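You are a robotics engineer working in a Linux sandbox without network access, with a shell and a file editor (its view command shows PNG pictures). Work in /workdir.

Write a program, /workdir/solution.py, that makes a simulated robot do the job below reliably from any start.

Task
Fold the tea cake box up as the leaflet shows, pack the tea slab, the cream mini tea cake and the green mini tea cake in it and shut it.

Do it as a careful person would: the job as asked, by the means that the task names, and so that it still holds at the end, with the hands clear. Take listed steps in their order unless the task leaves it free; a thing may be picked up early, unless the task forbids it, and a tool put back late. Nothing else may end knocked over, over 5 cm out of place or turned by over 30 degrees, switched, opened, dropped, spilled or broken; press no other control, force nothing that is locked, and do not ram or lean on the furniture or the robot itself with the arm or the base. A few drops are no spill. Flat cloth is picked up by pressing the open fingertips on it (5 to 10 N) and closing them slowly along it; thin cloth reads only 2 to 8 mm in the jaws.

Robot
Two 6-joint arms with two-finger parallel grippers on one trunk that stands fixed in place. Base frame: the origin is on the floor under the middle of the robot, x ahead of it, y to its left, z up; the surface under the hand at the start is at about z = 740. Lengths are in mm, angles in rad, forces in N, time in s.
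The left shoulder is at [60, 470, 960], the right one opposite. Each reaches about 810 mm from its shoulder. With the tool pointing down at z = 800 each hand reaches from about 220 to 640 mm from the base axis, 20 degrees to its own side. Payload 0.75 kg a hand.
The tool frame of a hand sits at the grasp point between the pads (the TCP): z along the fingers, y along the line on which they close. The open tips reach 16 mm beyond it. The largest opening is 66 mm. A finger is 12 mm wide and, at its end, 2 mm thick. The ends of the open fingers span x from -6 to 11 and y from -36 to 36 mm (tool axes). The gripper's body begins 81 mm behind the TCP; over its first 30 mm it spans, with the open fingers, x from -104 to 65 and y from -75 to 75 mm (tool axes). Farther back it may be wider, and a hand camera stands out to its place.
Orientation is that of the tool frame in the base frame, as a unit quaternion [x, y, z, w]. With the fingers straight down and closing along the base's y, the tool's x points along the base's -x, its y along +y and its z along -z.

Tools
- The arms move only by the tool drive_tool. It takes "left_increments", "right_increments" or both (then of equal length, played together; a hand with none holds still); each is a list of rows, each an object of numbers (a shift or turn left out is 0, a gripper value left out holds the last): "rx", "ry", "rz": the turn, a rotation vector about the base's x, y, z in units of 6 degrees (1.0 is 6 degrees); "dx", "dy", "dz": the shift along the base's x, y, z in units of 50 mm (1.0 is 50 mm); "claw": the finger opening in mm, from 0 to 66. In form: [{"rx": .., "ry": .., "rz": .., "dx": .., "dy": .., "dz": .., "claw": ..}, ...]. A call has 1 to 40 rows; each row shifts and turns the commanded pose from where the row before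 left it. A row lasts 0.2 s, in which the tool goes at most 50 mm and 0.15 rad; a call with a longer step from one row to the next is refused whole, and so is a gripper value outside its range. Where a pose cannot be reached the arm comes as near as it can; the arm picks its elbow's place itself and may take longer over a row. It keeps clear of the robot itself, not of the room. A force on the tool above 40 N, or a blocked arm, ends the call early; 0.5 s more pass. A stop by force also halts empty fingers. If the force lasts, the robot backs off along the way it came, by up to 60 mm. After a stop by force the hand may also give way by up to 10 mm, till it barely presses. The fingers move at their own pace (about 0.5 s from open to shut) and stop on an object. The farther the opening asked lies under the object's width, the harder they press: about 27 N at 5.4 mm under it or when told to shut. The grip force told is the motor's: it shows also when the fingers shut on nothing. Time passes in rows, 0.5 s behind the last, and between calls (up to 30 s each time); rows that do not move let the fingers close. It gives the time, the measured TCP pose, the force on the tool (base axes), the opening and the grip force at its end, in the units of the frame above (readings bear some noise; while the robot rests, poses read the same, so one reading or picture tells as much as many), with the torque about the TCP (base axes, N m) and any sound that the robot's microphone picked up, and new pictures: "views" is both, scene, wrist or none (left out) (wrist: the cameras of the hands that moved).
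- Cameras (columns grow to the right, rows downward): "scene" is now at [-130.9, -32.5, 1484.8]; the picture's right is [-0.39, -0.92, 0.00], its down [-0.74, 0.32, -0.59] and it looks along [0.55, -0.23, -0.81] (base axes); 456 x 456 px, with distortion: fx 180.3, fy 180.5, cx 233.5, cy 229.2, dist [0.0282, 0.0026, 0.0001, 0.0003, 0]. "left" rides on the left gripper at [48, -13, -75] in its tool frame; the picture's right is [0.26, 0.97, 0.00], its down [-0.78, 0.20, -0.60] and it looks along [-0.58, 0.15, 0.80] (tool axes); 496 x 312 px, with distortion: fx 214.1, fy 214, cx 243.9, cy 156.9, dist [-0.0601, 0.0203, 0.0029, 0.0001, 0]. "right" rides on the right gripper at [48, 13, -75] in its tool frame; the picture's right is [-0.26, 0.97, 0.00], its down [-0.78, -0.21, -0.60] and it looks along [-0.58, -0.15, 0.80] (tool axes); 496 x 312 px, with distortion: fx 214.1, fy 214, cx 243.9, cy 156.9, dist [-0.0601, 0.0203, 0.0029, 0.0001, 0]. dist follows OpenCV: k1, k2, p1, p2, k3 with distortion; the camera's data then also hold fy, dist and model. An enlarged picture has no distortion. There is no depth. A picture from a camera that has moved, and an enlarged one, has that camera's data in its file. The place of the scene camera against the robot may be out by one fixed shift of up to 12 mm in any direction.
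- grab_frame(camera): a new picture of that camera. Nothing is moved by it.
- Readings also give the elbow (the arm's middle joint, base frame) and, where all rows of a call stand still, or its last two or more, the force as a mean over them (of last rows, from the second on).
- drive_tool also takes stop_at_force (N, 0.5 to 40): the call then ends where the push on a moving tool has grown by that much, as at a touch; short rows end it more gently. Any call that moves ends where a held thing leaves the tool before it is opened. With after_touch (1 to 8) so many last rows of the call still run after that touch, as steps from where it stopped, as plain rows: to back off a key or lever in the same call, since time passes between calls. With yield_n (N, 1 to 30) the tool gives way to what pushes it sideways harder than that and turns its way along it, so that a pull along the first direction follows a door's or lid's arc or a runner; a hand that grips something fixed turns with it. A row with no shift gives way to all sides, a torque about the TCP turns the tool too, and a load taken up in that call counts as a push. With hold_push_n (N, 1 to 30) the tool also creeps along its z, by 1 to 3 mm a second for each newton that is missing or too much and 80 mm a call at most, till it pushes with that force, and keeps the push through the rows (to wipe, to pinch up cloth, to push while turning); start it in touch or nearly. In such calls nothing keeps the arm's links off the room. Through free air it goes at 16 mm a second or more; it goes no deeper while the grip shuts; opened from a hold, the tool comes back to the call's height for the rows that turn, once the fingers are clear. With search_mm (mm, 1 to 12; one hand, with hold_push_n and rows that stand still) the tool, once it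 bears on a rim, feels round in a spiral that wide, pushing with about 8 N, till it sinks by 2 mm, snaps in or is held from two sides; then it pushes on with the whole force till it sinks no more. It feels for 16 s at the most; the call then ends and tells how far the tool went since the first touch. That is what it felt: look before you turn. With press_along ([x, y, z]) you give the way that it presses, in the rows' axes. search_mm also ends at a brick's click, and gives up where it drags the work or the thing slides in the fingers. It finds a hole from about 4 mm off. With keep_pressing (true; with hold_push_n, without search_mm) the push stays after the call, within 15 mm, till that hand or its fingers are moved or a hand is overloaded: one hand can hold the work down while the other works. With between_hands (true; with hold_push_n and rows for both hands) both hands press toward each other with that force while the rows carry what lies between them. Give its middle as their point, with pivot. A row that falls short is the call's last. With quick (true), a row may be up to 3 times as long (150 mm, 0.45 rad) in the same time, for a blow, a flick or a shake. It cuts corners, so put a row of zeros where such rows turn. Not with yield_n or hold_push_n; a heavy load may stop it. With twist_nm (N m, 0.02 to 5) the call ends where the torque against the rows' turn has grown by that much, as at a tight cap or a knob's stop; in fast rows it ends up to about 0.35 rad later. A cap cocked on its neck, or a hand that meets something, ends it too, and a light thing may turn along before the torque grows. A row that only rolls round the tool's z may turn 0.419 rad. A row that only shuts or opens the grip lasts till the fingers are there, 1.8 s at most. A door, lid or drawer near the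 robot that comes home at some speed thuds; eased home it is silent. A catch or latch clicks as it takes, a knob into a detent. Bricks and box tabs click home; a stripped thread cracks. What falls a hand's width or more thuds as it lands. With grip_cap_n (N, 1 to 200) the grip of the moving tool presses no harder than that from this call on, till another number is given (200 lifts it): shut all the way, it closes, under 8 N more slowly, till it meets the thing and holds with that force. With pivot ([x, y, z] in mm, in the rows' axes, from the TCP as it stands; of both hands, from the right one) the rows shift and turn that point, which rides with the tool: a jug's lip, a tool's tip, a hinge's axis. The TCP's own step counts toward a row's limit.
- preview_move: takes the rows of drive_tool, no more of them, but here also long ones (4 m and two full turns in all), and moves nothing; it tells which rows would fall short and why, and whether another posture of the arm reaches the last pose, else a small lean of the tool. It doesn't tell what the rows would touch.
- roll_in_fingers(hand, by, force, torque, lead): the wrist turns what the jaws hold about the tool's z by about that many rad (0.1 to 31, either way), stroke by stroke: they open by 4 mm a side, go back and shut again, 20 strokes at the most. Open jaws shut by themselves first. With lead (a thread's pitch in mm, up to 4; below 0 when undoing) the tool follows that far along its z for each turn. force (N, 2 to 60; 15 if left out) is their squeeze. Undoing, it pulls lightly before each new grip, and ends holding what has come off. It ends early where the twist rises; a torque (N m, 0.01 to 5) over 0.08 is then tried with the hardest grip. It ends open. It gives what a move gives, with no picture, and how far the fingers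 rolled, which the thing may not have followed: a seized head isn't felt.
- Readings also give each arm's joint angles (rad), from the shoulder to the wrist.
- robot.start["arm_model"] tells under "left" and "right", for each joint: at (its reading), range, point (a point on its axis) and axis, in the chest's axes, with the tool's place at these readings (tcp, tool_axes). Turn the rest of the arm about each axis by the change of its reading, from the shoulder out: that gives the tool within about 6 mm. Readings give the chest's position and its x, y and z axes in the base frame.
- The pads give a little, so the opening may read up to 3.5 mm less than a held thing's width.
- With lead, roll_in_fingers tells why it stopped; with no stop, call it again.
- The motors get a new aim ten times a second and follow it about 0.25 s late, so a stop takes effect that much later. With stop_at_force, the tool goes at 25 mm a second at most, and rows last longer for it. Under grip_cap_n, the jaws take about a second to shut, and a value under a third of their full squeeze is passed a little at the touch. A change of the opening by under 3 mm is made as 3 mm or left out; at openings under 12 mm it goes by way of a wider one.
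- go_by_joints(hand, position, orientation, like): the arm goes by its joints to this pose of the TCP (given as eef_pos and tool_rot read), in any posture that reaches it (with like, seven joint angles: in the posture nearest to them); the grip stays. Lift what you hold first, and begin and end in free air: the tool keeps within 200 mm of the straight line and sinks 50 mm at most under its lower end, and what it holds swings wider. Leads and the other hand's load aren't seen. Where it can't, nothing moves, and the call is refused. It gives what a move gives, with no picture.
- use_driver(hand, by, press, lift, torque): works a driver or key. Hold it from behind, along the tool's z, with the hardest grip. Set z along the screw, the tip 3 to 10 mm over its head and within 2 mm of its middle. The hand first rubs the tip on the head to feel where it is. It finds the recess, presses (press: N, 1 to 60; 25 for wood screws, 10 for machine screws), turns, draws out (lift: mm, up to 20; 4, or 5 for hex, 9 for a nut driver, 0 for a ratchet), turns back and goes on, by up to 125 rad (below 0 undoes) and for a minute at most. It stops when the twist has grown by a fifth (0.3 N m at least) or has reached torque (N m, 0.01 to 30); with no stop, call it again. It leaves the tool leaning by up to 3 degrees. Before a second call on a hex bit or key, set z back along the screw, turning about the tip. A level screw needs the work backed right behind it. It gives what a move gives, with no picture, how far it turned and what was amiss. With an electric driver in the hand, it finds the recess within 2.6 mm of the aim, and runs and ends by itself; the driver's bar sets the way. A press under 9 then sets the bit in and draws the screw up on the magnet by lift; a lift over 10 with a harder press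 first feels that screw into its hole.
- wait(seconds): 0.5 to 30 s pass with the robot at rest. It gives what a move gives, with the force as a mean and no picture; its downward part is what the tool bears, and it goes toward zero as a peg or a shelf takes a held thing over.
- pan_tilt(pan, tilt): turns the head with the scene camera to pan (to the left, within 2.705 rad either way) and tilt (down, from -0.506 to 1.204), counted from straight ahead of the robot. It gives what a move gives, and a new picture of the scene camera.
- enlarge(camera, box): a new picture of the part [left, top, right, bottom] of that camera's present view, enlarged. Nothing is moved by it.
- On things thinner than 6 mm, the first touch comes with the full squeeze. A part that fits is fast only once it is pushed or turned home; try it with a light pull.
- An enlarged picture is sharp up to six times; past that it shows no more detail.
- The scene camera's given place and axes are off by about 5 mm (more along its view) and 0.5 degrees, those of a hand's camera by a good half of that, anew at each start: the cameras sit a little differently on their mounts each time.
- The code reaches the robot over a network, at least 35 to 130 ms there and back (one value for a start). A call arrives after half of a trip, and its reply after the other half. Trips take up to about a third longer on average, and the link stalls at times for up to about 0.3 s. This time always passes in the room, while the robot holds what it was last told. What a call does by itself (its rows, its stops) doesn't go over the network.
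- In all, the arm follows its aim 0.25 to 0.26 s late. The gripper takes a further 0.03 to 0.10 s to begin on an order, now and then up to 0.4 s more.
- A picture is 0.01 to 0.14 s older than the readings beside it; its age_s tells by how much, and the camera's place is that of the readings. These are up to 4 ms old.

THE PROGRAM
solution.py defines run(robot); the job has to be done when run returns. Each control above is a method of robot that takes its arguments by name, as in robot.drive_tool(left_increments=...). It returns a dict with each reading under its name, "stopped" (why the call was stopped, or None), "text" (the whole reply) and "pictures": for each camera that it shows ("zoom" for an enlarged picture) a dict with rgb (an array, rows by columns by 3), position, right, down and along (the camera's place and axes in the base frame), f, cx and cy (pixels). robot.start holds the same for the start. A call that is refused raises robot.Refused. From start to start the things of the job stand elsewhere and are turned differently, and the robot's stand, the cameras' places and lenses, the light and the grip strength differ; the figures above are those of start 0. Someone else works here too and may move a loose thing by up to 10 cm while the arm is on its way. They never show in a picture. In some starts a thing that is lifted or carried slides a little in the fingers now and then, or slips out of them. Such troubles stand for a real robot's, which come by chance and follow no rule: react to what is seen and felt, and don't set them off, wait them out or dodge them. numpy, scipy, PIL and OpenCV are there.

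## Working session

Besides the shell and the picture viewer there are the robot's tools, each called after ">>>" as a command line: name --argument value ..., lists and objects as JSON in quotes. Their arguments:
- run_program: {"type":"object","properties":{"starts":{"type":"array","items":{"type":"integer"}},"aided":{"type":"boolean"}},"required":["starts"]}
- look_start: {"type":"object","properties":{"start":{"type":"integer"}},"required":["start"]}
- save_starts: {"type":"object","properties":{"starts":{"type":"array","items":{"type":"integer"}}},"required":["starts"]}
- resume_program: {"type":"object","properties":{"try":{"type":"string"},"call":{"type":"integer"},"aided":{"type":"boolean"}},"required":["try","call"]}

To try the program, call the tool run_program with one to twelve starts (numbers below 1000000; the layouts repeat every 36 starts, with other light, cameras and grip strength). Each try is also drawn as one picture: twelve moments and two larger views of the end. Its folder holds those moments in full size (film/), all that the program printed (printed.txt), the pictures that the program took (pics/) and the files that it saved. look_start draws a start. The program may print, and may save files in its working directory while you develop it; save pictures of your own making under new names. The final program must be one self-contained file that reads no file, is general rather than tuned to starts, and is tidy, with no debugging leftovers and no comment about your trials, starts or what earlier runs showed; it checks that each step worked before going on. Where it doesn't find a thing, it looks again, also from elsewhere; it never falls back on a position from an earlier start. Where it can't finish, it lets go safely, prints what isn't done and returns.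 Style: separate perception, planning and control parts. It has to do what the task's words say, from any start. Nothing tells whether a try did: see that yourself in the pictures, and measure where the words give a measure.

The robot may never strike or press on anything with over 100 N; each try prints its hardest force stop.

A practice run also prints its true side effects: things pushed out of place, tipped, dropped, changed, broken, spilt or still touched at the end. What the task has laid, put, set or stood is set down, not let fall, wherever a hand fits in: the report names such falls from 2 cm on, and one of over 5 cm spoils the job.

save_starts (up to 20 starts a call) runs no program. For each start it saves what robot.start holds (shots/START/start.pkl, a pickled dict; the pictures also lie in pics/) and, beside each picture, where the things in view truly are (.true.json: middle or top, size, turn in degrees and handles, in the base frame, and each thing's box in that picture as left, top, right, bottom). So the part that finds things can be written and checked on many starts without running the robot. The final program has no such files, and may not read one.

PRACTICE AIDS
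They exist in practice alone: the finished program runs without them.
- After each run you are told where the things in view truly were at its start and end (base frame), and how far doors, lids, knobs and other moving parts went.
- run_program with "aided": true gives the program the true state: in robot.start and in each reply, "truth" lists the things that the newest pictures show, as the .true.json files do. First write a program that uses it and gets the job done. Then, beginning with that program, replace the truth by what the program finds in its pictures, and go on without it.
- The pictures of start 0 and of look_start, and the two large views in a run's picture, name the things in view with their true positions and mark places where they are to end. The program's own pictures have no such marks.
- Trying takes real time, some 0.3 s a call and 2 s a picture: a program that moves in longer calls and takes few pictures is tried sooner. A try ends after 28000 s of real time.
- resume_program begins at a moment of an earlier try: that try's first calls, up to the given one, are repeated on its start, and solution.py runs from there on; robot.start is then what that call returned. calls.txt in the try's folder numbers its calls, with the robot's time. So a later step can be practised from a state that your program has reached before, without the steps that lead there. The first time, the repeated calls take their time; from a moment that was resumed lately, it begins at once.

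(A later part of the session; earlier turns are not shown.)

>>> run_program --starts '[0,2,3,4,6,7,9,10,11,44]' --aided true

```text
start 0: the program ran to its end; ended at 1111 s after 472 calls; force stops 1, the hardest at 40 N; side effects: none; picture: runs/067_start0/film.png
truly, at the start (base frame, mm): tea cake box middle [318.0, 72.0, 741.0], turned 180.0 degrees; tea slab middle [495.0, -240.0, 750.0], turned -43.0 degrees; tea cake box inside top [318.0, 70.0, 743.0], turned 180.0 degrees; mini tea cake middle [328.0, -299.0, 750.0], turned 177.0 degrees; mini tea cake middle [514.0, -337.0, 750.0], turned 97.0 degrees; tea cake box back wall middle [318.0, -20.0, 741.0], turned to -0.0 degrees (shut 90.0, open 0.0); tea cake box front wall middle [319.0, 164.0, 741.0], turned to -0.0 degrees (shut 90.0, open 0.0); tea cake box left side middle [440.0, 72.0, 741.0], turned to 0.0 degrees (shut 90.0, open 0.0); tea cake box lid flap middle [318.0, -188.0, 741.0], turned to 0.0 degrees (shut 90.0, open 0.0); tea cake box wall top middle [319.0, 192.0, 741.0], turned to -0.0 degrees (shut 90.0, open 0.0); tea cake box left lid wing middle [429.0, -109.0, 741.0], turned to 0.0 degrees (shut 90.0, open 0.0); tea cake box left back ear middle [440.0, -19.0, 741.0], turned to 0.0 degrees (shut 90.0, open 0.0); tea cake box right side middle [197.0, 72.0, 741.0], turned to -0.0 degrees (shut 90.0, open 0.0); tea cake box left front ear middle [440.0, 164.0, 741.0], turned to -0.0 degrees (shut 90.0, open 0.0); leaflet middle [681.0, -150.0, 873.0], turned 90.0 degrees; tea cake box inner wall middle [319.0, 220.0, 741.0], turned to -0.0 degrees (shut 90.0, open 0.0)
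truly, at the end (base frame, mm): tea cake box middle [399.0, 67.0, 741.0], turned -178.0 degrees; tea cake box wall top middle [397.0, 130.0, 792.0], turned to 81.7 degrees (shut 90.0, open 0.0); tea cake box front wall middle [397.0, 133.0, 767.0], turned to 89.5 degrees (shut 90.0, open 0.0); tea cake box inner wall middle [397.0, 126.0, 768.0], turned to 97.4 degrees (shut 90.0, open 0.0); blue sample tube middle [428.0, -710.0, 803.0], turned -90.0 degrees; tea cake box lid flap middle [397.0, 122.0, 768.0], turned to 86.0 degrees (shut 90.0, open 0.0); tea cake box lid middle [399.0, 60.0, 790.0], turned to 93.8 degrees (shut 90.0, open 0.0); tea cake box right side middle [302.0, 64.0, 767.0], turned to 89.7 degrees (shut 90.0, open 0.0); tea cake box right lid wing middle [308.0, 59.0, 771.0], turned to 93.3 degrees (shut 90.0, open 0.0); leaflet middle [713.0, 333.0, 873.0], turned -93.0 degrees; filling block middle [400.0, -770.0, 754.0], turned -90.0 degrees
truly, parts that move: tea cake box back wall turns from 90 (shut) to 0 (open) degrees: -0 at the start, -0.5 to 90.7 on the way, 87.7 at the end; tea cake box front wall turns from 90 (shut) to 0 (open) degrees: -0 at the start, -0.1 to 90.7 on the way, 89.5 at the end; tea cake box left side turns from 90 (shut) to 0 (open) degrees: 0 at the start, 0 to 149.8 on the way, 89.7 at the end; tea cake box lid flap turns from 90 (shut) to 0 (open) degrees: 0 at the start, 0 to 125.7 on the way, 86 at the end; tea cake box wall top turns from 90 (shut) to 0 (open) degrees: -0 at the start, -2.3 to 83.2 on the way, 81.7 at the end; tea cake box left lid wing turns from 90 (shut) to 0 (open) degrees: 0 at the start, 0 to 172 on the way, 93.6 at the end; tea cake box left back ear turns from 90 (shut) to 0 (open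) degrees: 0 at the start, -35 to 172 on the way, 90.7 at the end; tea cake box right side turns from 90 (shut) to 0 (open) degrees: -0 at the start, -0 to 160.1 on the way, 89.7 at the end
 39 bench 230 596 box [322.5  66.9  -0.8]
230 STOP stopped in row 2 (right hand): the force on the tool passed its limit at 40 N (the readings are from after the
230 TROUBLE a move was cut short (stopped in row 2 (right hand): the force on the tool passed its limit at 40 N (the readings are from after the stop); the commanded pose is now the measured one)
377 TROUBLE the cream cake slipped out of the fingers
396 TROUBLE the cream cake slipped out of the fingers
465 TROUBLE the box has moved
The box is folded, packed and shut.
472 end t=1111 fw=89 top=77 inn=98 bw=87 lid=91 flap=86 FS=90 Ffe=90 Fbe=95 Fw=95 NS=88 Nfe=90 Nbe=96 Nw=94

start 2: the program ran to its end; ended at 768 s after 318 calls; force stops 1, the hardest at 40 N; side effects: none; picture: runs/067_start2/film.png
truly, at the start (base frame, mm): tea cake box middle [491.0, 216.0, 741.0], turned 165.0 degrees; tea slab middle [582.0, -244.0, 750.0], turned 73.0 degrees; tea cake box inside top [491.0, 214.0, 743.0], turned 165.0 degrees; mini tea cake middle [412.0, -170.0, 750.0], turned -122.0 degrees; mini tea cake middle [465.0, -300.0, 750.0], turned -17.0 degrees; tea cake box lid flap middle [426.0, -36.0, 741.0], turned to 0.0 degrees (shut 90.0, open 0.0); tea cake box right lid wing middle [338.0, 68.0, 741.0], turned to 0.0 degrees (shut 90.0, open 0.0); tea cake box lid middle [446.0, 43.0, 741.0], turned to -0.0 degrees (shut 90.0, open 0.0); tea cake box right back ear middle [350.0, 158.0, 741.0], turned to 0.0 degrees (shut 90.0, open 0.0); tea cake box right side middle [373.0, 246.0, 741.0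], turned to 0.0 degrees (shut 90.0, open 0.0); tea cake box back wall middle [468.0, 127.0, 741.0], turned to -0.0 degrees (shut 90.0, open 0.0); tea cake box left lid wing middle [552.0, 13.0, 741.0], turned to 0.0 degrees (shut 90.0, open 0.0); tea cake box right front ear middle [397.0, 336.0, 741.0], turned to -0.0 degrees (shut 90.0, open 0.0); tea cake box front wall middle [514.0, 305.0, 741.0], turned to -0.0 degrees (shut 90.0, open 0.0); tea cake box left back ear middle [586.0, 97.0, 741.0], turned to 0.0 degrees (shut 90.0, open 0.0); tea cake box wall top middle [521.0, 332.0, 741.0], turned to -0.0 degrees (shut 90.0, open 0.0)
truly, at the end (base frame, mm): tea cake box middle [390.0, 55.0, 742.0], turned -180.0 degrees; tea slab middle [519.0, -402.0, 750.0], turned -180.0 degrees; tea cake box inside top [390.0, 54.0, 743.0], turned -180.0 degrees; mini tea cake middle [370.0, -326.0, 750.0], turned -123.0 degrees; mini tea cake middle [465.0, -300.0, 750.0], turned -17.0 degrees; tea cake box lid flap middle [391.0, -205.0, 742.0], turned to 0.2 degrees (shut 90.0, open 0.0); tea cake box inner wall middle [390.0, 203.0, 742.0], turned to -0.2 degrees (shut 90.0, open 0.0); tea cake box wall top middle [390.0, 176.0, 742.0], turned to 0.4 degrees (shut 90.0, open 0.0); tea cake box right front ear middle [318.0, 115.0, 771.0], turned to 96.2 degrees (shut 90.0, open 0.0); tea cake box front wall middle [390.0, 147.0, 741.0], turned to -0.0 degrees (shut 90.0, open 0.0); blue sample tube middle [528.0, -660.0, 803.0], turned -90.0 degrees; tea cake box right lid wing middle [280.0, -126.0, 742.0], turned to 0.4 degrees (shut 90.0, open 0.0); tea cake box lid middle [390.0, -123.0, 741.0], turned to 0.0 degrees (shut 90.0, open 0.0); tea cake box left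 front ear middle [461.0, 117.0, 770.0], turned to 93.9 degrees (shut 90.0, open 0.0); tea cake box left lid wing middle [501.0, -126.0, 742.0], turned to 0.3 degrees (shut 90.0, open 0.0); tea cake box right side middle [290.0, 55.0, 766.0], turned to 80.6 degrees (shut 90.0, open 0.0)
truly, parts that move: tea cake box lid flap turns from 90 (shut) to 0 (open) degrees: 0 at the start, 0 to 0.3 on the way, 0.2 at the end; tea cake box right lid wing turns from 90 (shut) to 0 (open) degrees: 0 at the start, 0 to 0.4 on the way, 0.4 at the end; tea cake box lid turns from 90 (shut) to 0 (open) degrees: -0 at the start, -0.2 to 0.1 on the way, 0 at the end; tea cake box right back ear turns from 90 (shut) to 0 (open) degrees: 0 at the start, -21.4 to 172 on the way, 94.7 at the end; tea cake box right side turns from 90 (shut) to 0 (open) degrees: 0 at the start, 0 to 144.4 on the way, 80.6 at the end; tea cake box back wall turns from 90 (shut) to 0 (open) degrees: -0 at the start, -0.2 to 1.2 on the way, -0 at the end; tea cake box left lid wing turns from 90 (shut) to 0 (open) degrees: 0 at the start, 0 to 0.4 on the way, 0.3 at the end; tea cake box right front ear turns from 90 (shut) to 0 (open) degrees: -0 at the start, -21.3 to 172 on the way, 96.2 at the end
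 39 bench 296 664 box [493.1 210.6 -15.1]
126 STOP stopped in row 23 (left hand): the force on the tool passed its limit at 40 N (the readings are from after the
126 TROUBLE a move was cut short (stopped in row 23 (left hand): the force on the tool passed its limit at 40 N (the readings are from after the stop); the commanded pose is now the measured one)
150 TROUBLE the right hand cannot reach [498.  34. 766.]
162 TROUBLE the right hand cannot reach [497.  34. 766.]
248 TROUBLE the fingertip slipped off the edge
263 TROUBLE the fingertip slipped off the edge
278 TROUBLE the fingertip slipped off the edge
293 TROUBLE the fingertip slipped off the edge
308 TROUBLE the fingertip slipped off the edge
316 TROUBLE the fingertip slipped off the edge
Stopped, because the fingertip slipped off the edge. Not done: bend the inner wall up; crease the inner wall; roll the front wall over the ears; fold the far wing; fold the near wing; fold the flap; pack the tea slab; pack the cream cake; pack the green cake; shut the lid
318 end t=768 fw=1 top=0 inn=-1 bw=0 lid=0 flap=0 FS=83 Ffe=95 Fbe=96 Fw=0 NS=80 Nfe=97 Nbe=96 Nw=0

start 3: the program ran to its end; ended at 859 s after 351 calls; force stops 0; side effects: none; picture: runs/067_start3/film.png
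truly, at the start (base frame, mm): tea cake box middle [415.0, 174.0, 741.0], turned 158.0 degrees; tea slab middle [553.0, -247.0, 750.0], turned -30.0 degrees; tea cake box inside top [415.0, 172.0, 743.0], turned 158.0 degrees; mini tea cake middle [418.0, -305.0, 750.0], turned 19.0 degrees; mini tea cake middle [396.0, -168.0, 750.0], turned -106.0 degrees; tea cake box right back ear middle [268.0, 135.0, 741.0], turned to 0.0 degrees (shut 90.0, open 0.0); tea cake box back wall middle [381.0, 89.0, 741.0], turned to -0.0 degrees (shut 90.0, open 0.0); tea cake box right side middle [303.0, 220.0, 741.0], turned to 0.0 degrees (shut 90.0, open 0.0); tea cake box lid flap middle [317.0, -67.0, 741.0], turned to 0.0 degrees (shut 90.0, open 0.0); tea cake box right lid wing middle [244.0, 48.0, 741.0], turned to 0.0 degrees (shut 90.0, open 0.0); tea cake box lid middle [348.0, 9.0, 741.0], turned to -0.0 degrees (shut 90.0, open 0.0); tea cake box left lid wing middle [449.0, -36.0, 741.0], turned to 0.0 degrees (shut 90.0, open 0.0); tea cake box right front ear middle [338.0, 305.0, 741.0], turned to -0.0 degrees (shut 90.0, open 0.0); tea cake box front wall middle [450.0, 259.0, 741.0], turned to -0.0 degrees (shut 90.0, open 0.0); tea cake box left back ear middle [493.0, 43.0, 741.0], turned to 0.0 degrees (shut 90.0, open 0.0); tea cake box left side middle [528.0, 128.0, 741.0], turned to 0.0 degrees (shut 90.0, open 0.0)
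truly, at the end (base frame, mm): tea cake box middle [388.0, 46.0, 742.0], turned 176.0 degrees; tea slab middle [519.0, -379.0, 750.0], turned 0.0 degrees; tea cake box inside top [388.0, 45.0, 743.0], turned 176.0 degrees; mini tea cake middle [418.0, -305.0, 750.0], turned 19.0 degrees; mini tea cake middle [340.0, -380.0, 750.0], turned -105.0 degrees; tea cake box lid flap middle [372.0, -213.0, 742.0], turned to 0.1 degrees (shut 90.0, open 0.0); tea cake box wall top middle [394.0, 146.0, 783.0], turned to 10.2 degrees (shut 90.0, open 0.0); tea cake box inner wall middle [393.0, 127.0, 800.0], turned to 85.4 degrees (shut 90.0, open 0.0); tea cake box right front ear middle [322.0, 115.0, 769.0], turned to 87.3 degrees (shut 90.0, open 0.0); tea cake box front wall middle [393.0, 129.0, 761.0], turned to 50.8 degrees (shut 90.0, open 0.0); tea cake box lid middle [377.0, -131.0, 742.0], turned to -0.0 degrees (shut 90.0, open 0.0); tea cake box right lid wing middle [266.0, -128.0, 742.0], turned to 0.2 degrees (shut 90.0, open 0.0); blue sample tube middle [478.0, -710.0, 803.0], turned -90.0 degrees; tea cake box left lid wing middle [487.0, -141.0, 742.0], turned to 0.2 degrees (shut 90.0, open 0.0); tea cake box left front ear middle [463.0, 107.0, 771.0], turned to 87.1 degrees (shut 90.0, open 0.0); leaflet middle [713.0, 363.0, 873.0], turned -75.0 degrees
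truly, parts that move: tea cake box right back ear turns from 90 (shut) to 0 (open) degrees: 0 at the start, -69.4 to 172 on the way, 95.4 at the end; tea cake box back wall turns from 90 (shut) to 0 (open) degrees: -0 at the start, -0.3 to 0.2 on the way, 0 at the end; tea cake box right side turns from 90 (shut) to 0 (open) degrees: 0 at the start, 0 to 159.8 on the way, 84.3 at the end; tea cake box lid flap turns from 90 (shut) to 0 (open) degrees: 0 at the start, 0 to 0.2 on the way, 0.1 at the end; tea cake box right lid wing turns from 90 (shut) to 0 (open) degrees: 0 at the start, 0 to 0.3 on the way, 0.2 at the end; tea cake box lid turns from 90 (shut) to 0 (open) degrees: -0 at the start, -0.3 to 0.2 on the way, -0 at the end; tea cake box left lid wing turns from 90 (shut) to 0 (open) degrees: 0 at the start, 0 to 0.3 on the way, 0.2 at the end; tea cake box right front ear turns from 90 (shut) to 0 (open) degrees: -0 at the start, -70.7 to 172 on the way, 87.3 at the end
 39 bench 248 632 box [417.8 173.1 -22.2]
257 TROUBLE the inner wall does not go down
278 TROUBLE the inner wall does not go down
299 TROUBLE the inner wall does not go down
320 TROUBLE the inner wall does not go down
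341 TROUBLE the inner wall does not go down
349 TROUBLE the inner wall does not go down
Stopped, because the inner wall does not go down. Not done: roll the front wall over the ears; fold the far wing; fold the near wing; fold the flap; pack the tea slab; pack the cream cake; pack the green cake; shut the lid
351 end t=858 fw=50 top=15 inn=83 bw=0 lid=0 flap=0 FS=82 Ffe=96 Fbe=95 Fw=0 NS=84 Nfe=96 Nbe=97 Nw=0

start 4: the program ran to its end; ended at 906 s after 399 calls; force stops 0; side effects: none; picture: runs/067_start4/film.png
truly, at the start (base frame, mm): tea cake box middle [359.0, 79.0, 741.0], turned -150.0 degrees; tea slab middle [457.0, -324.0, 750.0], turned -74.0 degrees; tea cake box inside top [360.0, 78.0, 743.0], turned -150.0 degrees; mini tea cake middle [359.0, -229.0, 750.0], turned 10.0 degrees; mini tea cake middle [323.0, -350.0, 750.0], turned 165.0 degrees; tea cake box back wall middle [405.0, 0.0, 741.0], turned to -0.0 degrees (shut 90.0, open 0.0); tea cake box right back ear middle [300.0, -61.0, 741.0], turned to 0.0 degrees (shut 90.0, open 0.0); tea cake box right side middle [254.0, 18.0, 741.0], turned to 0.0 degrees (shut 90.0, open 0.0); tea cake box lid middle [449.0, -75.0, 741.0], turned to -0.0 degrees (shut 90.0, open 0.0); tea cake box right lid wing middle [355.0, -133.0, 741.0], turned to 0.0 degrees (shut 90.0, open 0.0); tea cake box front wall middle [313.0, 158.0, 741.0], turned to -0.0 degrees (shut 90.0, open 0.0); tea cake box left back ear middle [510.0, 62.0, 741.0], turned to 0.0 degrees (shut 90.0, open 0.0); tea cake box left side middle [464.0, 141.0, 741.0], turned to 0.0 degrees (shut 90.0, open 0.0); tea cake box right front ear middle [207.0, 98.0, 741.0], turned to -0.0 degrees (shut 90.0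, open 0.0); tea cake box wall top middle [298.0, 183.0, 741.0], turned to -0.0 degrees (shut 90.0, open 0.0); tea cake box left lid wing middle [546.0, -21.0, 741.0], turned to 0.0 degrees (shut 90.0, open 0.0)
truly, at the end (base frame, mm): tea cake box middle [407.0, 51.0, 741.0], turned 179.0 degrees; tea slab middle [415.0, 15.0, 753.0], turned -1.0 degrees; tea cake box inside top [407.0, 49.0, 743.0], turned 179.0 degrees; mini tea cake middle [348.0, -457.0, 750.0], turned 10.0 degrees; mini tea cake middle [323.0, -350.0, 750.0], turned 165.0 degrees; tea cake box lid flap middle [403.0, -198.0, 760.0], turned to 63.3 degrees (shut 90.0, open 0.0); tea cake box wall top middle [408.0, 114.0, 792.0], turned to 81.5 degrees (shut 90.0, open 0.0); tea cake box right lid wing middle [313.0, -129.0, 760.0], turned to 93.8 degrees (shut 90.0, open 0.0); blue sample tube middle [428.0, -710.0, 803.0], turned -90.0 degrees; tea cake box inner wall middle [408.0, 110.0, 768.0], turned to 97.6 degrees (shut 90.0, open 0.0); tea cake box lid middle [404.0, -128.0, 742.0], turned to -0.0 degrees (shut 90.0, open 0.0); leaflet middle [675.0, 321.0, 873.0], turned -83.0 degrees; tea cake box left lid wing middle [495.0, -132.0, 760.0], turned to 94.0 degrees (shut 90.0, open 0.0); tea cake box right side middle [310.0, 52.0, 767.0], turned to 88.9 degrees (shut 90.0, open 0.0); filling block middle [400.0, -770.0, 754.0], turned -90.0 degrees
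truly, parts that move: tea cake box back wall turns from 90 (shut) to 0 (open) degrees: -0 at the start, -0.7 to 1.5 on the way, 0 at the end; tea cake box right back ear turns from 90 (shut) to 0 (open) degrees: 0 at the start, -67.4 to 172 on the way, 93.4 at the end; tea cake box right side turns from 90 (shut) to 0 (open) degrees: 0 at the start, 0 to 159.8 on the way, 88.9 at the end; tea cake box lid turns from 90 (shut) to 0 (open) degrees: -0 at the start, -0.1 to 0.2 on the way, -0 at the end; tea cake box right lid wing turns from 90 (shut) to 0 (open) degrees: 0 at the start, 0 to 172 on the way, 93.8 at the end; tea cake box front wall turns from 90 (shut) to 0 (open) degrees: -0 at the start, -0.1 to 90.6 on the way, 89.5 at the end; tea cake box left back ear turns from 90 (shut) to 0 (open) degrees: 0 at the start, -31.7 to 172 on the way, 93.4 at the end; tea cake box left side turns from 90 (shut) to 0 (open) degrees: 0 at the start, 0 to 148.9 on the way, 88.8 at the end
 39 bench 230 576 box [353.3  79.9  30.3]
351 TROUBLE the cream cake has moved
361 TROUBLE the cream cake has moved
371 TROUBLE the cream cake has moved
381 TROUBLE the cream cake has moved
391 TROUBLE the cream cake has moved
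397 TROUBLE the cream cake has moved
Stopped, because the cream cake has moved. Not done: pack the cream cake; pack the green cake; shut the lid
399 end t=906 fw=89 top=78 inn=98 bw=0 lid=0 flap=64 FS=90 Ffe=90 Fbe=95 Fw=96 NS=88 Nfe=90 Nbe=96 Nw=94

start 6: the program ran to its end; ended at 764 s after 311 calls; force stops 0; side effects: cake box inner is still touched; cake box left front ear is still touched; picture: runs/067_start6/film.png
truly, at the start (base frame, mm): tea cake box middle [417.0, 109.0, 741.0], turned 154.0 degrees; tea slab middle [578.0, -226.0, 750.0], turned -85.0 degrees; tea cake box inside top [416.0, 107.0, 743.0], turned 154.0 degrees; mini tea cake middle [441.0, -216.0, 750.0], turned 14.0 degrees; mini tea cake middle [354.0, -275.0, 750.0], turned 87.0 degrees; tea cake box right back ear middle [268.0, 80.0, 741.0], turned to 0.0 degrees (shut 90.0, open 0.0); tea cake box right lid wing middle [238.0, -6.0, 741.0], turned to 0.0 degrees (shut 90.0, open 0.0); tea cake box back wall middle [377.0, 26.0, 741.0], turned to -0.0 degrees (shut 90.0, open 0.0); tea cake box lid flap middle [303.0, -126.0, 741.0], turned to 0.0 degrees (shut 90.0, open 0.0); tea cake box right side middle [307.0, 162.0, 741.0], turned to 0.0 degrees (shut 90.0, open 0.0); tea cake box lid middle [339.0, -52.0, 741.0], turned to -0.0 degrees (shut 90.0, open 0.0); tea cake box left lid wing middle [437.0, -103.0, 741.0], turned to 0.0 degrees (shut 90.0, open 0.0); tea cake box right front ear middle [348.0, 245.0, 741.0], turned to -0.0 degrees (shut 90.0, open 0.0); tea cake box left back ear middle [486.0, -27.0, 741.0], turned to 0.0 degrees (shut 90.0, open 0.0); tea cake box front wall middle [457.0, 191.0, 741.0], turned to -0.0 degrees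 (shut 90.0, open 0.0); tea cake box left side middle [526.0, 55.0, 741.0], turned to 0.0 degrees (shut 90.0, open 0.0)
truly, at the end (base frame, mm): tea cake box middle [381.0, 361.0, 886.0], turned -91.0 degrees; tea slab middle [494.0, -330.0, 750.0], turned 0.0 degrees; tea cake box inside top [383.0, 360.0, 886.0], turned -91.0 degrees; mini tea cake middle [380.0, -403.0, 750.0], turned 14.0 degrees; mini tea cake middle [344.0, -306.0, 750.0], turned 85.0 degrees; tea cake box left front ear middle [333.0, 432.0, 1002.0], turned to 60.0 degrees (shut 90.0, open 0.0); tea cake box left side middle [384.0, 465.0, 948.0], turned to 5.4 degrees (shut 90.0, open 0.0); tea cake box inner wall middle [314.0, 330.0, 942.0], turned to 29.5 degrees (shut 90.0, open 0.0); tea cake box front wall middle [304.0, 337.0, 930.0], turned to -0.2 degrees (shut 90.0, open 0.0); tea cake box wall top middle [287.0, 329.0, 943.0], turned to 123.6 degrees (shut 90.0, open 0.0); tea cake box left back ear middle [450.0, 467.0, 937.0], turned to 94.1 degrees (shut 90.0, open 0.0); tea cake box right front ear middle [346.0, 270.0, 901.0], turned to 95.4 degrees (shut 90.0, open 0.0); tea cake box back wall middle [461.0, 382.0, 847.0], turned to 13.5 degrees (shut 90.0, open 0.0); tea cake box right side middle [394.0, 263.0, 855.0], turned to 81.2 degrees (shut 90.0, open 0.0); tea cake box right back ear middle [447.0, 301.0, 842.0], turned to 94.0 degrees (shut 90.0, open 0.0); tea cake box left lid wing middle [547.0, 491.0, 876.0], turned to 0.3 degrees (shut 90.0, open 0.0)
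truly, parts that move: tea cake box right back ear turns from 90 (shut) to 0 (open) degrees: 0 at the start, -50.6 to 172 on the way, 94 at the end; tea cake box right lid wing turns from 90 (shut) to 0 (open) degrees: 0 at the start, 0 to 0.3 on the way, 0.3 at the end; tea cake box back wall turns from 90 (shut) to 0 (open) degrees: -0 at the start, -0.5 to 33.3 on the way, 13.5 at the end; tea cake box lid flap turns from 90 (shut) to 0 (open) degrees: 0 at the start, 0 to 0.2 on the way, 0.2 at the end; tea cake box right side turns from 90 (shut) to 0 (open) degrees: 0 at the start, 0 to 154.1 on the way, 81.2 at the end; tea cake box lid turns from 90 (shut) to 0 (open) degrees: -0 at the start, -0.3 to 4.1 on the way, 2.1 at the end; tea cake box left lid wing turns from 90 (shut) to 0 (open) degrees: 0 at the start, 0 to 0.4 on the way, 0.3 at the end; tea cake box right front ear turns from 90 (shut) to 0 (open) degrees: -0 at the start, -50.7 to 172 on the way, 95.4 at the end
 39 bench 248 632 box [416.5 107.5 -26.4]
289 TROUBLE the tabs do not click into their slots
291 STOP stopped in row 5 (left hand): the arm was blocked; the commanded pose is now the measured one
310 TROUBLE the box is not to be seen
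Stopped, because the box is not to be seen. Not done: roll the front wall over the ears; fold the far wing; fold the near wing; fold the flap; pack the tea slab; pack the cream cake; pack the green cake; shut the lid
311 end t=764 fw=48 top=15 inn=80 bw=0 lid=0 flap=0 FS=82 Ffe=90 Fbe=95 Fw=0 NS=82 Nfe=90 Nbe=96 Nw=0

start 7: the program ran to its end; ended at 845 s after 408 calls; force stops 0; side effects: none; picture: runs/067_start7/film.png
truly, at the start (base frame, mm): tea cake box middle [488.0, 251.0, 741.0], turned 154.0 degrees; tea slab middle [592.0, -128.0, 750.0], turned 126.0 degrees; tea cake box inside top [487.0, 250.0, 743.0], turned 154.0 degrees; mini tea cake middle [374.0, -105.0, 750.0], turned 113.0 degrees; mini tea cake middle [472.0, -234.0, 750.0], turned 89.0 degrees; tea cake box back wall middle [448.0, 169.0, 741.0], turned to -0.0 degrees (shut 90.0, open 0.0); tea cake box right back ear middle [339.0, 222.0, 741.0], turned to 0.0 degrees (shut 90.0, open 0.0); tea cake box right lid wing middle [310.0, 136.0, 741.0], turned to 0.0 degrees (shut 90.0, open 0.0); tea cake box lid middle [411.0, 91.0, 741.0], turned to -0.0 degrees (shut 90.0, open 0.0); tea cake box right side middle [379.0, 304.0, 741.0], turned to 0.0 degrees (shut 90.0, open 0.0); tea cake box lid flap middle [375.0, 17.0, 741.0], turned to 0.0 degrees (shut 90.0, open 0.0); tea cake box left lid wing middle [509.0, 40.0, 741.0], turned to 0.0 degrees (shut 90.0, open 0.0); tea cake box left back ear middle [558.0, 116.0, 741.0], turned to 0.0 degrees (shut 90.0, open 0.0); tea cake box left side middle [598.0, 199.0, 741.0], turned to 0.0 degrees (shut 90.0, open 0.0); tea cake box front wall middle [528.0, 334.0, 741.0], turned to -0.0 degrees (shut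 90.0, open 0.0); tea cake box right front ear middle [419.0, 387.0, 741.0], turned to -0.0 degrees (shut 90.0, open 0.0)
truly, at the end (base frame, mm): tea cake box middle [406.0, 55.0, 742.0], turned -178.0 degrees; tea slab middle [534.0, -406.0, 750.0], turned -180.0 degrees; tea cake box inside top [406.0, 53.0, 743.0], turned -178.0 degrees; mini tea cake middle [361.0, -305.0, 750.0], turned 111.0 degrees; mini tea cake middle [479.0, -305.0, 750.0], turned 89.0 degrees; tea cake box inner wall middle [402.0, 203.0, 742.0], turned to 0.0 degrees (shut 90.0, open 0.0); tea cake box lid flap middle [413.0, -205.0, 742.0], turned to 0.3 degrees (shut 90.0, open 0.0); blue sample tube middle [528.0, -610.0, 803.0], turned -90.0 degrees; tea cake box wall top middle [403.0, 175.0, 742.0], turned to 0.3 degrees (shut 90.0, open 0.0); tea cake box right front ear middle [287.0, 139.0, 764.0], turned to -35.6 degrees (shut 90.0, open 0.0); tea cake box front wall middle [404.0, 147.0, 741.0], turned to -0.0 degrees (shut 90.0, open 0.0); tea cake box right lid wing middle [300.0, -129.0, 742.0], turned to 0.3 degrees (shut 90.0, open 0.0); tea cake box lid middle [411.0, -123.0, 741.0], turned to 0.0 degrees (shut 90.0, open 0.0); tea cake box left front ear middle [518.0, 147.0, 764.0], turned to -28.6 degrees (shut 90.0, open 0.0); filling block middle [500.0, -670.0, 754.0], turned -90.0 degrees; tea cake box right side middle [306.0, 52.0, 766.0], turned to 82.3 degrees (shut 90.0, open 0.0)
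truly, parts that move: tea cake box back wall turns from 90 (shut) to 0 (open) degrees: -0 at the start, -0 to 0.2 on the way, -0 at the end; tea cake box right back ear turns from 90 (shut) to 0 (open) degrees: 0 at the start, -68.8 to 0.3 on the way, -33.4 at the end; tea cake box right lid wing turns from 90 (shut) to 0 (open) degrees: 0 at the start, 0 to 0.3 on the way, 0.3 at the end; tea cake box lid turns from 90 (shut) to 0 (open) degrees: -0 at the start, -0.1 to -0 on the way, 0 at the end; tea cake box right side turns from 90 (shut) to 0 (open) degrees: 0 at the start, 0 to 159.9 on the way, 82.3 at the end; tea cake box lid flap turns from 90 (shut) to 0 (open) degrees: 0 at the start, 0 to 0.3 on the way, 0.3 at the end; tea cake box left lid wing turns from 90 (shut) to 0 (open) degrees: 0 at the start, 0 to 0.4 on the way, 0.4 at the end; tea cake box left back ear turns from 90 (shut) to 0 (open) degrees: 0 at the start, -33.3 to 78.5 on the way, 77.9 at the end
 39 bench 288 692 box [488.2 250.2 -25.8]
 68 TROUBLE the tea slab slipped out of the fingers
 86 TROUBLE the tea slab slipped out of the fingers
104 TROUBLE the tea slab slipped out of the fingers
122 TROUBLE the tea slab slipped out of the fingers
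140 TROUBLE the tea slab slipped out of the fingers
148 TROUBLE the tea slab slipped out of the fingers
164 TROUBLE the tea slab slipped out of the fingers
181 TROUBLE the tea slab slipped out of the fingers
199 TROUBLE the tea slab slipped out of the fingers
217 TROUBLE the tea slab slipped out of the fingers
253 TROUBLE the cream cake slipped out of the fingers
350 TROUBLE the right hand cannot reach [494.  36. 766.]
362 TROUBLE the right hand cannot reach [495.  34. 766.]
374 TROUBLE the right hand cannot reach [496.  33. 766.]
386 TROUBLE the right hand cannot reach [497.  32. 766.]
398 TROUBLE the right hand cannot reach [498.  32. 766.]
406 TROUBLE the right hand cannot reach [498.  32. 766.]
Stopped, because the right hand cannot reach [498.  32. 766.]. Not done: fold the far back ear in; fold the far front ear in; fold the near back ear in; fold the near front ear in; bend the inner wall up; crease the inner wall; roll the front wall over the ears; fold the far wing; fold the near wing; fold the flap; pack the tea slab; pack the cream cake; pack the green cake; shut the lid
408 end t=845 fw=0 top=0 inn=0 bw=0 lid=0 flap=0 FS=81 Ffe=-29 Fbe=78 Fw=0 NS=82 Nfe=-35 Nbe=-33 Nw=0

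start 9: the program ran to its end; ended at 1253 s after 553 calls; force stops 0; side effects: none; picture: runs/067_start9/film.png
truly, at the start (base frame, mm): tea cake box middle [495.0, 193.0, 741.0], turned 165.0 degrees; tea slab middle [622.0, -257.0, 750.0], turned -94.0 degrees; tea cake box inside top [494.0, 191.0, 743.0], turned 165.0 degrees; mini tea cake middle [388.0, -219.0, 750.0], turned 121.0 degrees; mini tea cake middle [609.0, -146.0, 750.0], turned 171.0 degrees; blue sample tube middle [528.0, -660.0, 803.0], turned -90.0 degrees; filling block middle [500.0, -720.0, 754.0], turned -90.0 degrees; tea cake box right lid wing middle [341.0, 47.0, 741.0], turned to 0.0 degrees (shut 90.0, open 0.0); tea cake box right back ear middle [354.0, 136.0, 741.0], turned to 0.0 degrees (shut 90.0, open 0.0); tea cake box right side middle [377.0, 225.0, 741.0], turned to 0.0 degrees (shut 90.0, open 0.0); tea cake box lid middle [448.0, 21.0, 741.0], turned to -0.0 degrees (shut 90.0, open 0.0); tea cake box back wall middle [471.0, 104.0, 741.0], turned to -0.0 degrees (shut 90.0, open 0.0); tea cake box lid flap middle [427.0, -58.0, 741.0], turned to 0.0 degrees (shut 90.0, open 0.0); tea cake box right front ear middle [402.0, 314.0, 741.0], turned to -0.0 degrees (shut 90.0, open 0.0); tea cake box left lid wing middle [554.0, -11.0, 741.0], turned to 0.0 degrees (shut 90.0, open 0.0); tea cake box front wall middle [519.0, 281.0, 741.0], turned to -0.0 degrees (shut 90.0, open 0.0)
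truly, at the end (base frame, mm): tea cake box middle [413.0, 170.0, 741.0], turned 178.0 degrees; tea slab middle [422.0, 132.0, 753.0], turned -2.0 degrees; tea cake box inside top [413.0, 168.0, 743.0], turned 178.0 degrees; mini tea cake middle [449.0, 189.0, 753.0], turned 104.0 degrees; mini tea cake middle [373.0, 189.0, 753.0], turned -175.0 degrees; tea cake box wall top middle [416.0, 233.0, 792.0], turned to 81.4 degrees (shut 90.0, open 0.0); tea cake box front wall middle [416.0, 237.0, 767.0], turned to 89.5 degrees (shut 90.0, open 0.0); tea cake box inner wall middle [416.0, 230.0, 768.0], turned to 97.7 degrees (shut 90.0, open 0.0); tea cake box right side middle [316.0, 174.0, 767.0], turned to 88.9 degrees (shut 90.0, open 0.0); tea cake box right back ear middle [342.0, 111.0, 767.0], turned to 91.8 degrees (shut 90.0, open 0.0); blue sample tube middle [528.0, -660.0, 803.0], turned -90.0 degrees; tea cake box left side middle [510.0, 166.0, 767.0], turned to 88.9 degrees (shut 90.0, open 0.0); tea cake box left back ear middle [479.0, 105.0, 767.0], turned to 91.6 degrees (shut 90.0, open 0.0); tea cake box lid flap middle [405.0, -29.0, 862.0], turned to 62.9 degrees (shut 90.0, open 0.0); tea cake box back wall middle [409.0, 80.0, 750.0], turned to 20.9 degrees (shut 90.0, open 0.0); tea cake box right lid wing middle [316.0, 25.0, 817.0], turned to 92.6 degrees (shut 90.0, open 0.0)
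truly, parts that move: tea cake box right lid wing turns from 90 (shut) to 0 (open) degrees: 0 at the start, 0 to 172 on the way, 92.6 at the end; tea cake box right back ear turns from 90 (shut) to 0 (open) degrees: 0 at the start, -44.6 to 172 on the way, 91.8 at the end; tea cake box right side turns from 90 (shut) to 0 (open) degrees: 0 at the start, 0 to 152.4 on the way, 88.9 at the end; tea cake box lid turns from 90 (shut) to 0 (open) degrees: -0 at the start, -0.2 to 34.8 on the way, 22.1 at the end; tea cake box back wall turns from 90 (shut) to 0 (open) degrees: -0 at the start, -0.6 to 49.4 on the way, 20.9 at the end; tea cake box lid flap turns from 90 (shut) to 0 (open) degrees: 0 at the start, 0 to 120 on the way, 62.9 at the end; tea cake box right front ear turns from 90 (shut) to 0 (open) degrees: -0 at the start, -44.7 to 172 on the way, 89.6 at the end; tea cake box left lid wing turns from 90 (shut) to 0 (open) degrees: 0 at the start, 0 to 172 on the way, 93.5 at the end
 39 bench 296 680 box [495.  198.5 -14.8]
 52 TROUBLE the tea slab slipped out of the fingers
188 TROUBLE the right hand cannot reach [495.  35. 766.]
200 TROUBLE the right hand cannot reach [496.  34. 766.]
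212 TROUBLE the right hand cannot reach [497.  33. 766.]
224 TROUBLE the right hand cannot reach [498.  33. 766.]
310 TROUBLE the fingertip slipped off the edge
551 TROUBLE the box is not to be seen
Stopped, because the box is not to be seen. Not done: shut the lid
553 end t=1253 fw=89 top=78 inn=98 bw=88 lid=93 flap=86 FS=90 Ffe=90 Fbe=95 Fw=95 NS=88 Nfe=90 Nbe=97 Nw=93

start 10: the program ran to its end; ended at 1097 s after 466 calls; force stops 0; side effects: none; picture: runs/067_start10/film.png
truly, at the start (base frame, mm): tea cake box middle [325.0, 216.0, 741.0], turned -165.0 degrees; tea slab middle [450.0, -114.0, 750.0], turned -164.0 degrees; tea cake box inside top [325.0, 214.0, 743.0], turned -165.0 degrees; mini tea cake middle [336.0, -123.0, 750.0], turned 90.0 degrees; mini tea cake middle [364.0, -249.0, 750.0], turned -134.0 degrees; tea cake box back wall middle [349.0, 127.0, 741.0], turned to -0.0 degrees (shut 90.0, open 0.0); tea cake box right back ear middle [231.0, 96.0, 741.0], turned to 0.0 degrees (shut 90.0, open 0.0); tea cake box lid middle [371.0, 44.0, 741.0], turned to -0.0 degrees (shut 90.0, open 0.0); tea cake box right side middle [207.0, 184.0, 741.0], turned to 0.0 degrees (shut 90.0, open 0.0); tea cake box right lid wing middle [265.0, 12.0, 741.0], turned to 0.0 degrees (shut 90.0, open 0.0); tea cake box left back ear middle [466.0, 159.0, 741.0], turned to 0.0 degrees (shut 90.0, open 0.0); tea cake box left side middle [442.0, 247.0, 741.0], turned to 0.0 degrees (shut 90.0, open 0.0); tea cake box front wall middle [301.0, 305.0, 741.0], turned to -0.0 degrees (shut 90.0, open 0.0); tea cake box left lid wing middle [479.0, 70.0, 741.0], turned to 0.0 degrees (shut 90.0, open 0.0); tea cake box lid flap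 middle [392.0, -35.0, 741.0], turned to 0.0 degrees (shut 90.0, open 0.0); tea cake box wall top middle [294.0, 332.0, 741.0], turned to -0.0 degrees (shut 90.0, open 0.0)
truly, at the end (base frame, mm): tea cake box middle [398.0, 103.0, 741.0], turned 180.0 degrees; tea slab middle [405.0, 66.0, 753.0], turned 0.0 degrees; tea cake box inside top [398.0, 102.0, 743.0], turned 180.0 degrees; mini tea cake middle [435.0, 123.0, 753.0], turned 89.0 degrees; mini tea cake middle [360.0, 117.0, 753.0], turned -134.0 degrees; blue sample tube middle [378.0, -610.0, 803.0], turned -90.0 degrees; tea cake box wall top middle [398.0, 167.0, 792.0], turned to 79.8 degrees (shut 90.0, open 0.0); tea cake box right front ear middle [330.0, 167.0, 767.0], turned to 89.6 degrees (shut 90.0, open 0.0); tea cake box front wall middle [398.0, 170.0, 767.0], turned to 89.5 degrees (shut 90.0, open 0.0); tea cake box inner wall middle [398.0, 163.0, 768.0], turned to 99.2 degrees (shut 90.0, open 0.0); filling block middle [350.0, -670.0, 754.0], turned -90.0 degrees; leaflet middle [657.0, 443.0, 873.0], turned -91.0 degrees; tea cake box right side middle [301.0, 104.0, 767.0], turned to 88.8 degrees (shut 90.0, open 0.0); tea cake box lid flap middle [397.0, 9.0, 909.0], turned to 75.8 degrees (shut 90.0, open 0.0); tea cake box left side middle [495.0, 103.0, 767.0], turned to 88.8 degrees (shut 90.0, open 0.0); tea cake box right lid wing middle [307.0, 15.0, 846.0], turned to 93.1 degrees (shut 90.0, open 0.0)
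truly, parts that move: tea cake box back wall turns from 90 (shut) to 0 (open) degrees: -0 at the start, -0.9 to 90.6 on the way, 68.4 at the end; tea cake box right back ear turns from 90 (shut) to 0 (open) degrees: 0 at the start, -66.9 to 172 on the way, 90.8 at the end; tea cake box lid turns from 90 (shut) to 0 (open) degrees: -0 at the start, -0.2 to 62.4 on the way, 33.9 at the end; tea cake box right side turns from 90 (shut) to 0 (open) degrees: 0 at the start, 0 to 159.9 on the way, 88.8 at the end; tea cake box right lid wing turns from 90 (shut) to 0 (open) degrees: 0 at the start, 0 to 172 on the way, 93.1 at the end; tea cake box left back ear turns from 90 (shut) to 0 (open) degrees: 0 at the start, -32.8 to 172 on the way, 90.8 at the end; tea cake box left side turns from 90 (shut) to 0 (open) degrees: 0 at the start, 0 to 149.2 on the way, 88.8 at the end; tea cake box front wall turns from 90 (shut) to 0 (open) degrees: -0 at the start, -0.1 to 90.6 on the way, 89.5 at the end
 39 bench 232 540 box [327.  214.4  14.9]
464 TROUBLE the box is not to be seen
Stopped, because the box is not to be seen. Not done: shut the lid
466 end t=1097 fw=89 top=78 inn=98 bw=88 lid=93 flap=86 FS=89 Ffe=90 Fbe=94 Fw=96 NS=89 Nfe=90 Nbe=94 Nw=94

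start 11: the program ran to its end; ended at 1054 s after 435 calls; force stops 0; side effects: none; picture: runs/067_start11/film.png
truly, at the start (base frame, mm): tea cake box middle [444.0, 122.0, 741.0], turned 161.0 degrees; tea slab middle [574.0, -230.0, 750.0], turned 118.0 degrees; tea cake box inside top [443.0, 120.0, 743.0], turned 161.0 degrees; mini tea cake middle [407.0, -229.0, 750.0], turned 10.0 degrees; mini tea cake middle [532.0, -381.0, 750.0], turned -172.0 degrees; tea cake box right back ear middle [299.0, 75.0, 741.0], turned to 0.0 degrees (shut 90.0, open 0.0); tea cake box back wall middle [414.0, 35.0, 741.0], turned to -0.0 degrees (shut 90.0, open 0.0); tea cake box right side middle [329.0, 161.0, 741.0], turned to 0.0 degrees (shut 90.0, open 0.0); tea cake box right lid wing middle [280.0, -13.0, 741.0], turned to 0.0 degrees (shut 90.0, open 0.0); tea cake box lid middle [386.0, -47.0, 741.0], turned to -0.0 degrees (shut 90.0, open 0.0); tea cake box lid flap middle [359.0, -124.0, 741.0], turned to 0.0 degrees (shut 90.0, open 0.0); tea cake box right front ear middle [359.0, 249.0, 741.0], turned to -0.0 degrees (shut 90.0, open 0.0); tea cake box front wall middle [474.0, 208.0, 741.0], turned to -0.0 degrees (shut 90.0, open 0.0); tea cake box left back ear middle [529.0, -4.0, 741.0], turned to 0.0 degrees (shut 90.0, open 0.0); tea cake box left lid wing middle [489.0, -86.0, 741.0], turned to 0.0 degrees (shut 90.0, open 0.0); tea cake box wall top middle [483.0, 235.0, 741.0], turned to -0.0 degrees (shut 90.0, open 0.0)
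truly, at the end (base frame, mm): tea cake box middle [399.0, 68.0, 741.0], turned -178.0 degrees; tea cake box wall top middle [396.0, 131.0, 792.0], turned to 81.8 degrees (shut 90.0, open 0.0); tea cake box front wall middle [396.0, 134.0, 767.0], turned to 89.5 degrees (shut 90.0, open 0.0); tea cake box inner wall middle [396.0, 127.0, 768.0], turned to 97.2 degrees (shut 90.0, open 0.0); tea cake box lid flap middle [397.0, 123.0, 769.0], turned to 86.5 degrees (shut 90.0, open 0.0); tea cake box lid middle [399.0, 61.0, 790.0], turned to 93.2 degrees (shut 90.0, open 0.0); blue sample tube middle [528.0, -710.0, 803.0], turned -90.0 degrees; tea cake box right side middle [302.0, 64.0, 767.0], turned to 89.6 degrees (shut 90.0, open 0.0); tea cake box right lid wing middle [308.0, 59.0, 772.0], turned to 93.2 degrees (shut 90.0, open 0.0); tea cake box left lid wing middle [490.0, 67.0, 772.0], turned to 92.9 degrees (shut 90.0, open 0.0); tea cake box left side middle [495.0, 72.0, 767.0], turned to 89.6 degrees (shut 90.0, open 0.0)
truly, parts that move: tea cake box right back ear turns from 90 (shut) to 0 (open) degrees: 0 at the start, -71 to 172 on the way, 91.2 at the end; tea cake box back wall turns from 90 (shut) to 0 (open) degrees: -0 at the start, -0.8 to 90.6 on the way, 87.7 at the end; tea cake box right side turns from 90 (shut) to 0 (open) degrees: 0 at the start, 0 to 160.1 on the way, 89.6 at the end; tea cake box right lid wing turns from 90 (shut) to 0 (open) degrees: 0 at the start, 0 to 172 on the way, 93.2 at the end; tea cake box lid turns from 90 (shut) to 0 (open) degrees: -0 at the start, -0.2 to 93.4 on the way, 93.2 at the end; tea cake box lid flap turns from 90 (shut) to 0 (open) degrees: 0 at the start, 0 to 134.5 on the way,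 86.5 at the end; tea cake box right front ear turns from 90 (shut) to 0 (open) degrees: -0 at the start, -71 to 172 on the way, 89.6 at the end; tea cake box front wall turns from 90 (shut) to 0 (open) degrees: -0 at the start, -0.1 to 90.6 on the way, 89.5 at the end
 39 bench 292 696 box [445.4 120.  -19. ]
144 TROUBLE the right hand cannot reach [503.  31. 766.]
The box is folded, packed and shut.
435 end t=1054 fw=89 top=78 inn=98 bw=93 lid=85 flap=86 FS=90 Ffe=90 Fbe=99 Fw=95 NS=89 Nfe=90 Nbe=96 Nw=95

start 44: the program ran to its end; ended at 1176 s after 500 calls; force stops 0; side effects: none; picture: runs/067_start44/film.png
truly, at the start (base frame, mm): tea cake box middle [343.0, 135.0, 741.0], turned 179.0 degrees; tea slab middle [426.0, -229.0, 750.0], turned 161.0 degrees; tea cake box inside top [343.0, 133.0, 743.0], turned 179.0 degrees; mini tea cake middle [356.0, -328.0, 750.0], turned 5.0 degrees; mini tea cake middle [311.0, -215.0, 750.0], turned 135.0 degrees; tea cake box back wall middle [341.0, 43.0, 741.0], turned to -0.0 degrees (shut 90.0, open 0.0); tea cake box front wall middle [345.0, 227.0, 741.0], turned to -0.0 degrees (shut 90.0, open 0.0); tea cake box right side middle [221.0, 137.0, 741.0], turned to 0.0 degrees (shut 90.0, open 0.0); tea cake box left side middle [465.0, 133.0, 741.0], turned to 0.0 degrees (shut 90.0, open 0.0); tea cake box right back ear middle [220.0, 46.0, 741.0], turned to 0.0 degrees (shut 90.0, open 0.0); tea cake box lid flap middle [338.0, -125.0, 741.0], turned to 0.0 degrees (shut 90.0, open 0.0); tea cake box wall top middle [345.0, 255.0, 741.0], turned to -0.0 degrees (shut 90.0, open 0.0); tea cake box left back ear middle [463.0, 42.0, 741.0], turned to 0.0 degrees (shut 90.0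, open 0.0); tea cake box lid middle [340.0, -43.0, 741.0], turned to -0.0 degrees (shut 90.0, open 0.0); tea cake box right front ear middle [223.0, 230.0, 741.0], turned to -0.0 degrees (shut 90.0, open 0.0); tea cake box inner wall middle [346.0, 283.0, 741.0], turned to -0.0 degrees (shut 90.0, open 0.0)
truly, at the end (base frame, mm): tea cake box middle [395.0, 57.0, 741.0], turned 179.0 degrees; tea slab middle [408.0, 23.0, 753.0], turned 0.0 degrees; tea cake box inside top [395.0, 56.0, 743.0], turned 179.0 degrees; mini tea cake middle [345.0, -329.0, 750.0], turned 6.0 degrees; mini tea cake middle [461.0, -302.0, 750.0], turned 134.0 degrees; tea cake box lid flap middle [393.0, -192.0, 760.0], turned to 62.1 degrees (shut 90.0, open 0.0); leaflet middle [618.0, 323.0, 873.0], turned -90.0 degrees; tea cake box wall top middle [395.0, 121.0, 792.0], turned to 83.1 degrees (shut 90.0, open 0.0); tea cake box right lid wing middle [302.0, -123.0, 760.0], turned to 93.4 degrees (shut 90.0, open 0.0); blue sample tube middle [378.0, -710.0, 803.0], turned -90.0 degrees; tea cake box inner wall middle [395.0, 117.0, 768.0], turned to 96.0 degrees (shut 90.0, open 0.0); tea cake box lid middle [393.0, -121.0, 742.0], turned to 0.0 degrees (shut 90.0, open 0.0); tea cake box left lid wing middle [484.0, -125.0, 760.0], turned to 94.0 degrees (shut 90.0, open 0.0); tea cake box right side middle [298.0, 58.0, 767.0], turned to 88.9 degrees (shut 90.0, open 0.0); leaflet middle [644.0, -150.0, 873.0], turned 90.0 degrees; filling block middle [350.0, -770.0, 754.0], turned -90.0 degrees
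truly, parts that move: tea cake box back wall turns from 90 (shut) to 0 (open) degrees: -0 at the start, -1.3 to 1.5 on the way, 0 at the end; tea cake box front wall turns from 90 (shut) to 0 (open) degrees: -0 at the start, -0.1 to 91.6 on the way, 89.5 at the end; tea cake box right side turns from 90 (shut) to 0 (open) degrees: 0 at the start, 0 to 159.8 on the way, 88.9 at the end; tea cake box left side turns from 90 (shut) to 0 (open) degrees: 0 at the start, 0 to 149.3 on the way, 88.9 at the end; tea cake box right back ear turns from 90 (shut) to 0 (open) degrees: 0 at the start, -67.7 to 172 on the way, 94.4 at the end; tea cake box lid flap turns from 90 (shut) to 0 (open) degrees: 0 at the start, 0 to 117.7 on the way, 62.1 at the end; tea cake box wall top turns from 90 (shut) to 0 (open) degrees: -0 at the start, -2.6 to 84.3 on the way, 83.1 at the end; tea cake box left back ear turns from 90 (shut) to 0 (open) degrees: 0 at the start, -33.3 to 172 on the way, 94 at the end
 39 bench 232 532 box [341.5 132.2  -0.9]
396 TROUBLE the right hand cannot reach [428.  80. 766.]
420 TROUBLE the right hand cannot reach [428.  79. 766.]
442 TROUBLE the right hand cannot reach [428.  79. 757.]
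466 TROUBLE the right hand cannot reach [428.  79. 758.]
489 TROUBLE the right hand cannot reach [428.  80. 765.]
498 TROUBLE the right hand cannot reach [428.  80. 765.]
Stopped, because the right hand cannot reach [428.  80. 765.]. Not done: pack the cream cake; pack the green cake; shut the lid
500 end t=1176 fw=89 top=78 inn=98 bw=0 lid=0 flap=63 FS=90 Ffe=90 Fbe=95 Fw=95 NS=88 Nfe=90 Nbe=96 Nw=94
```

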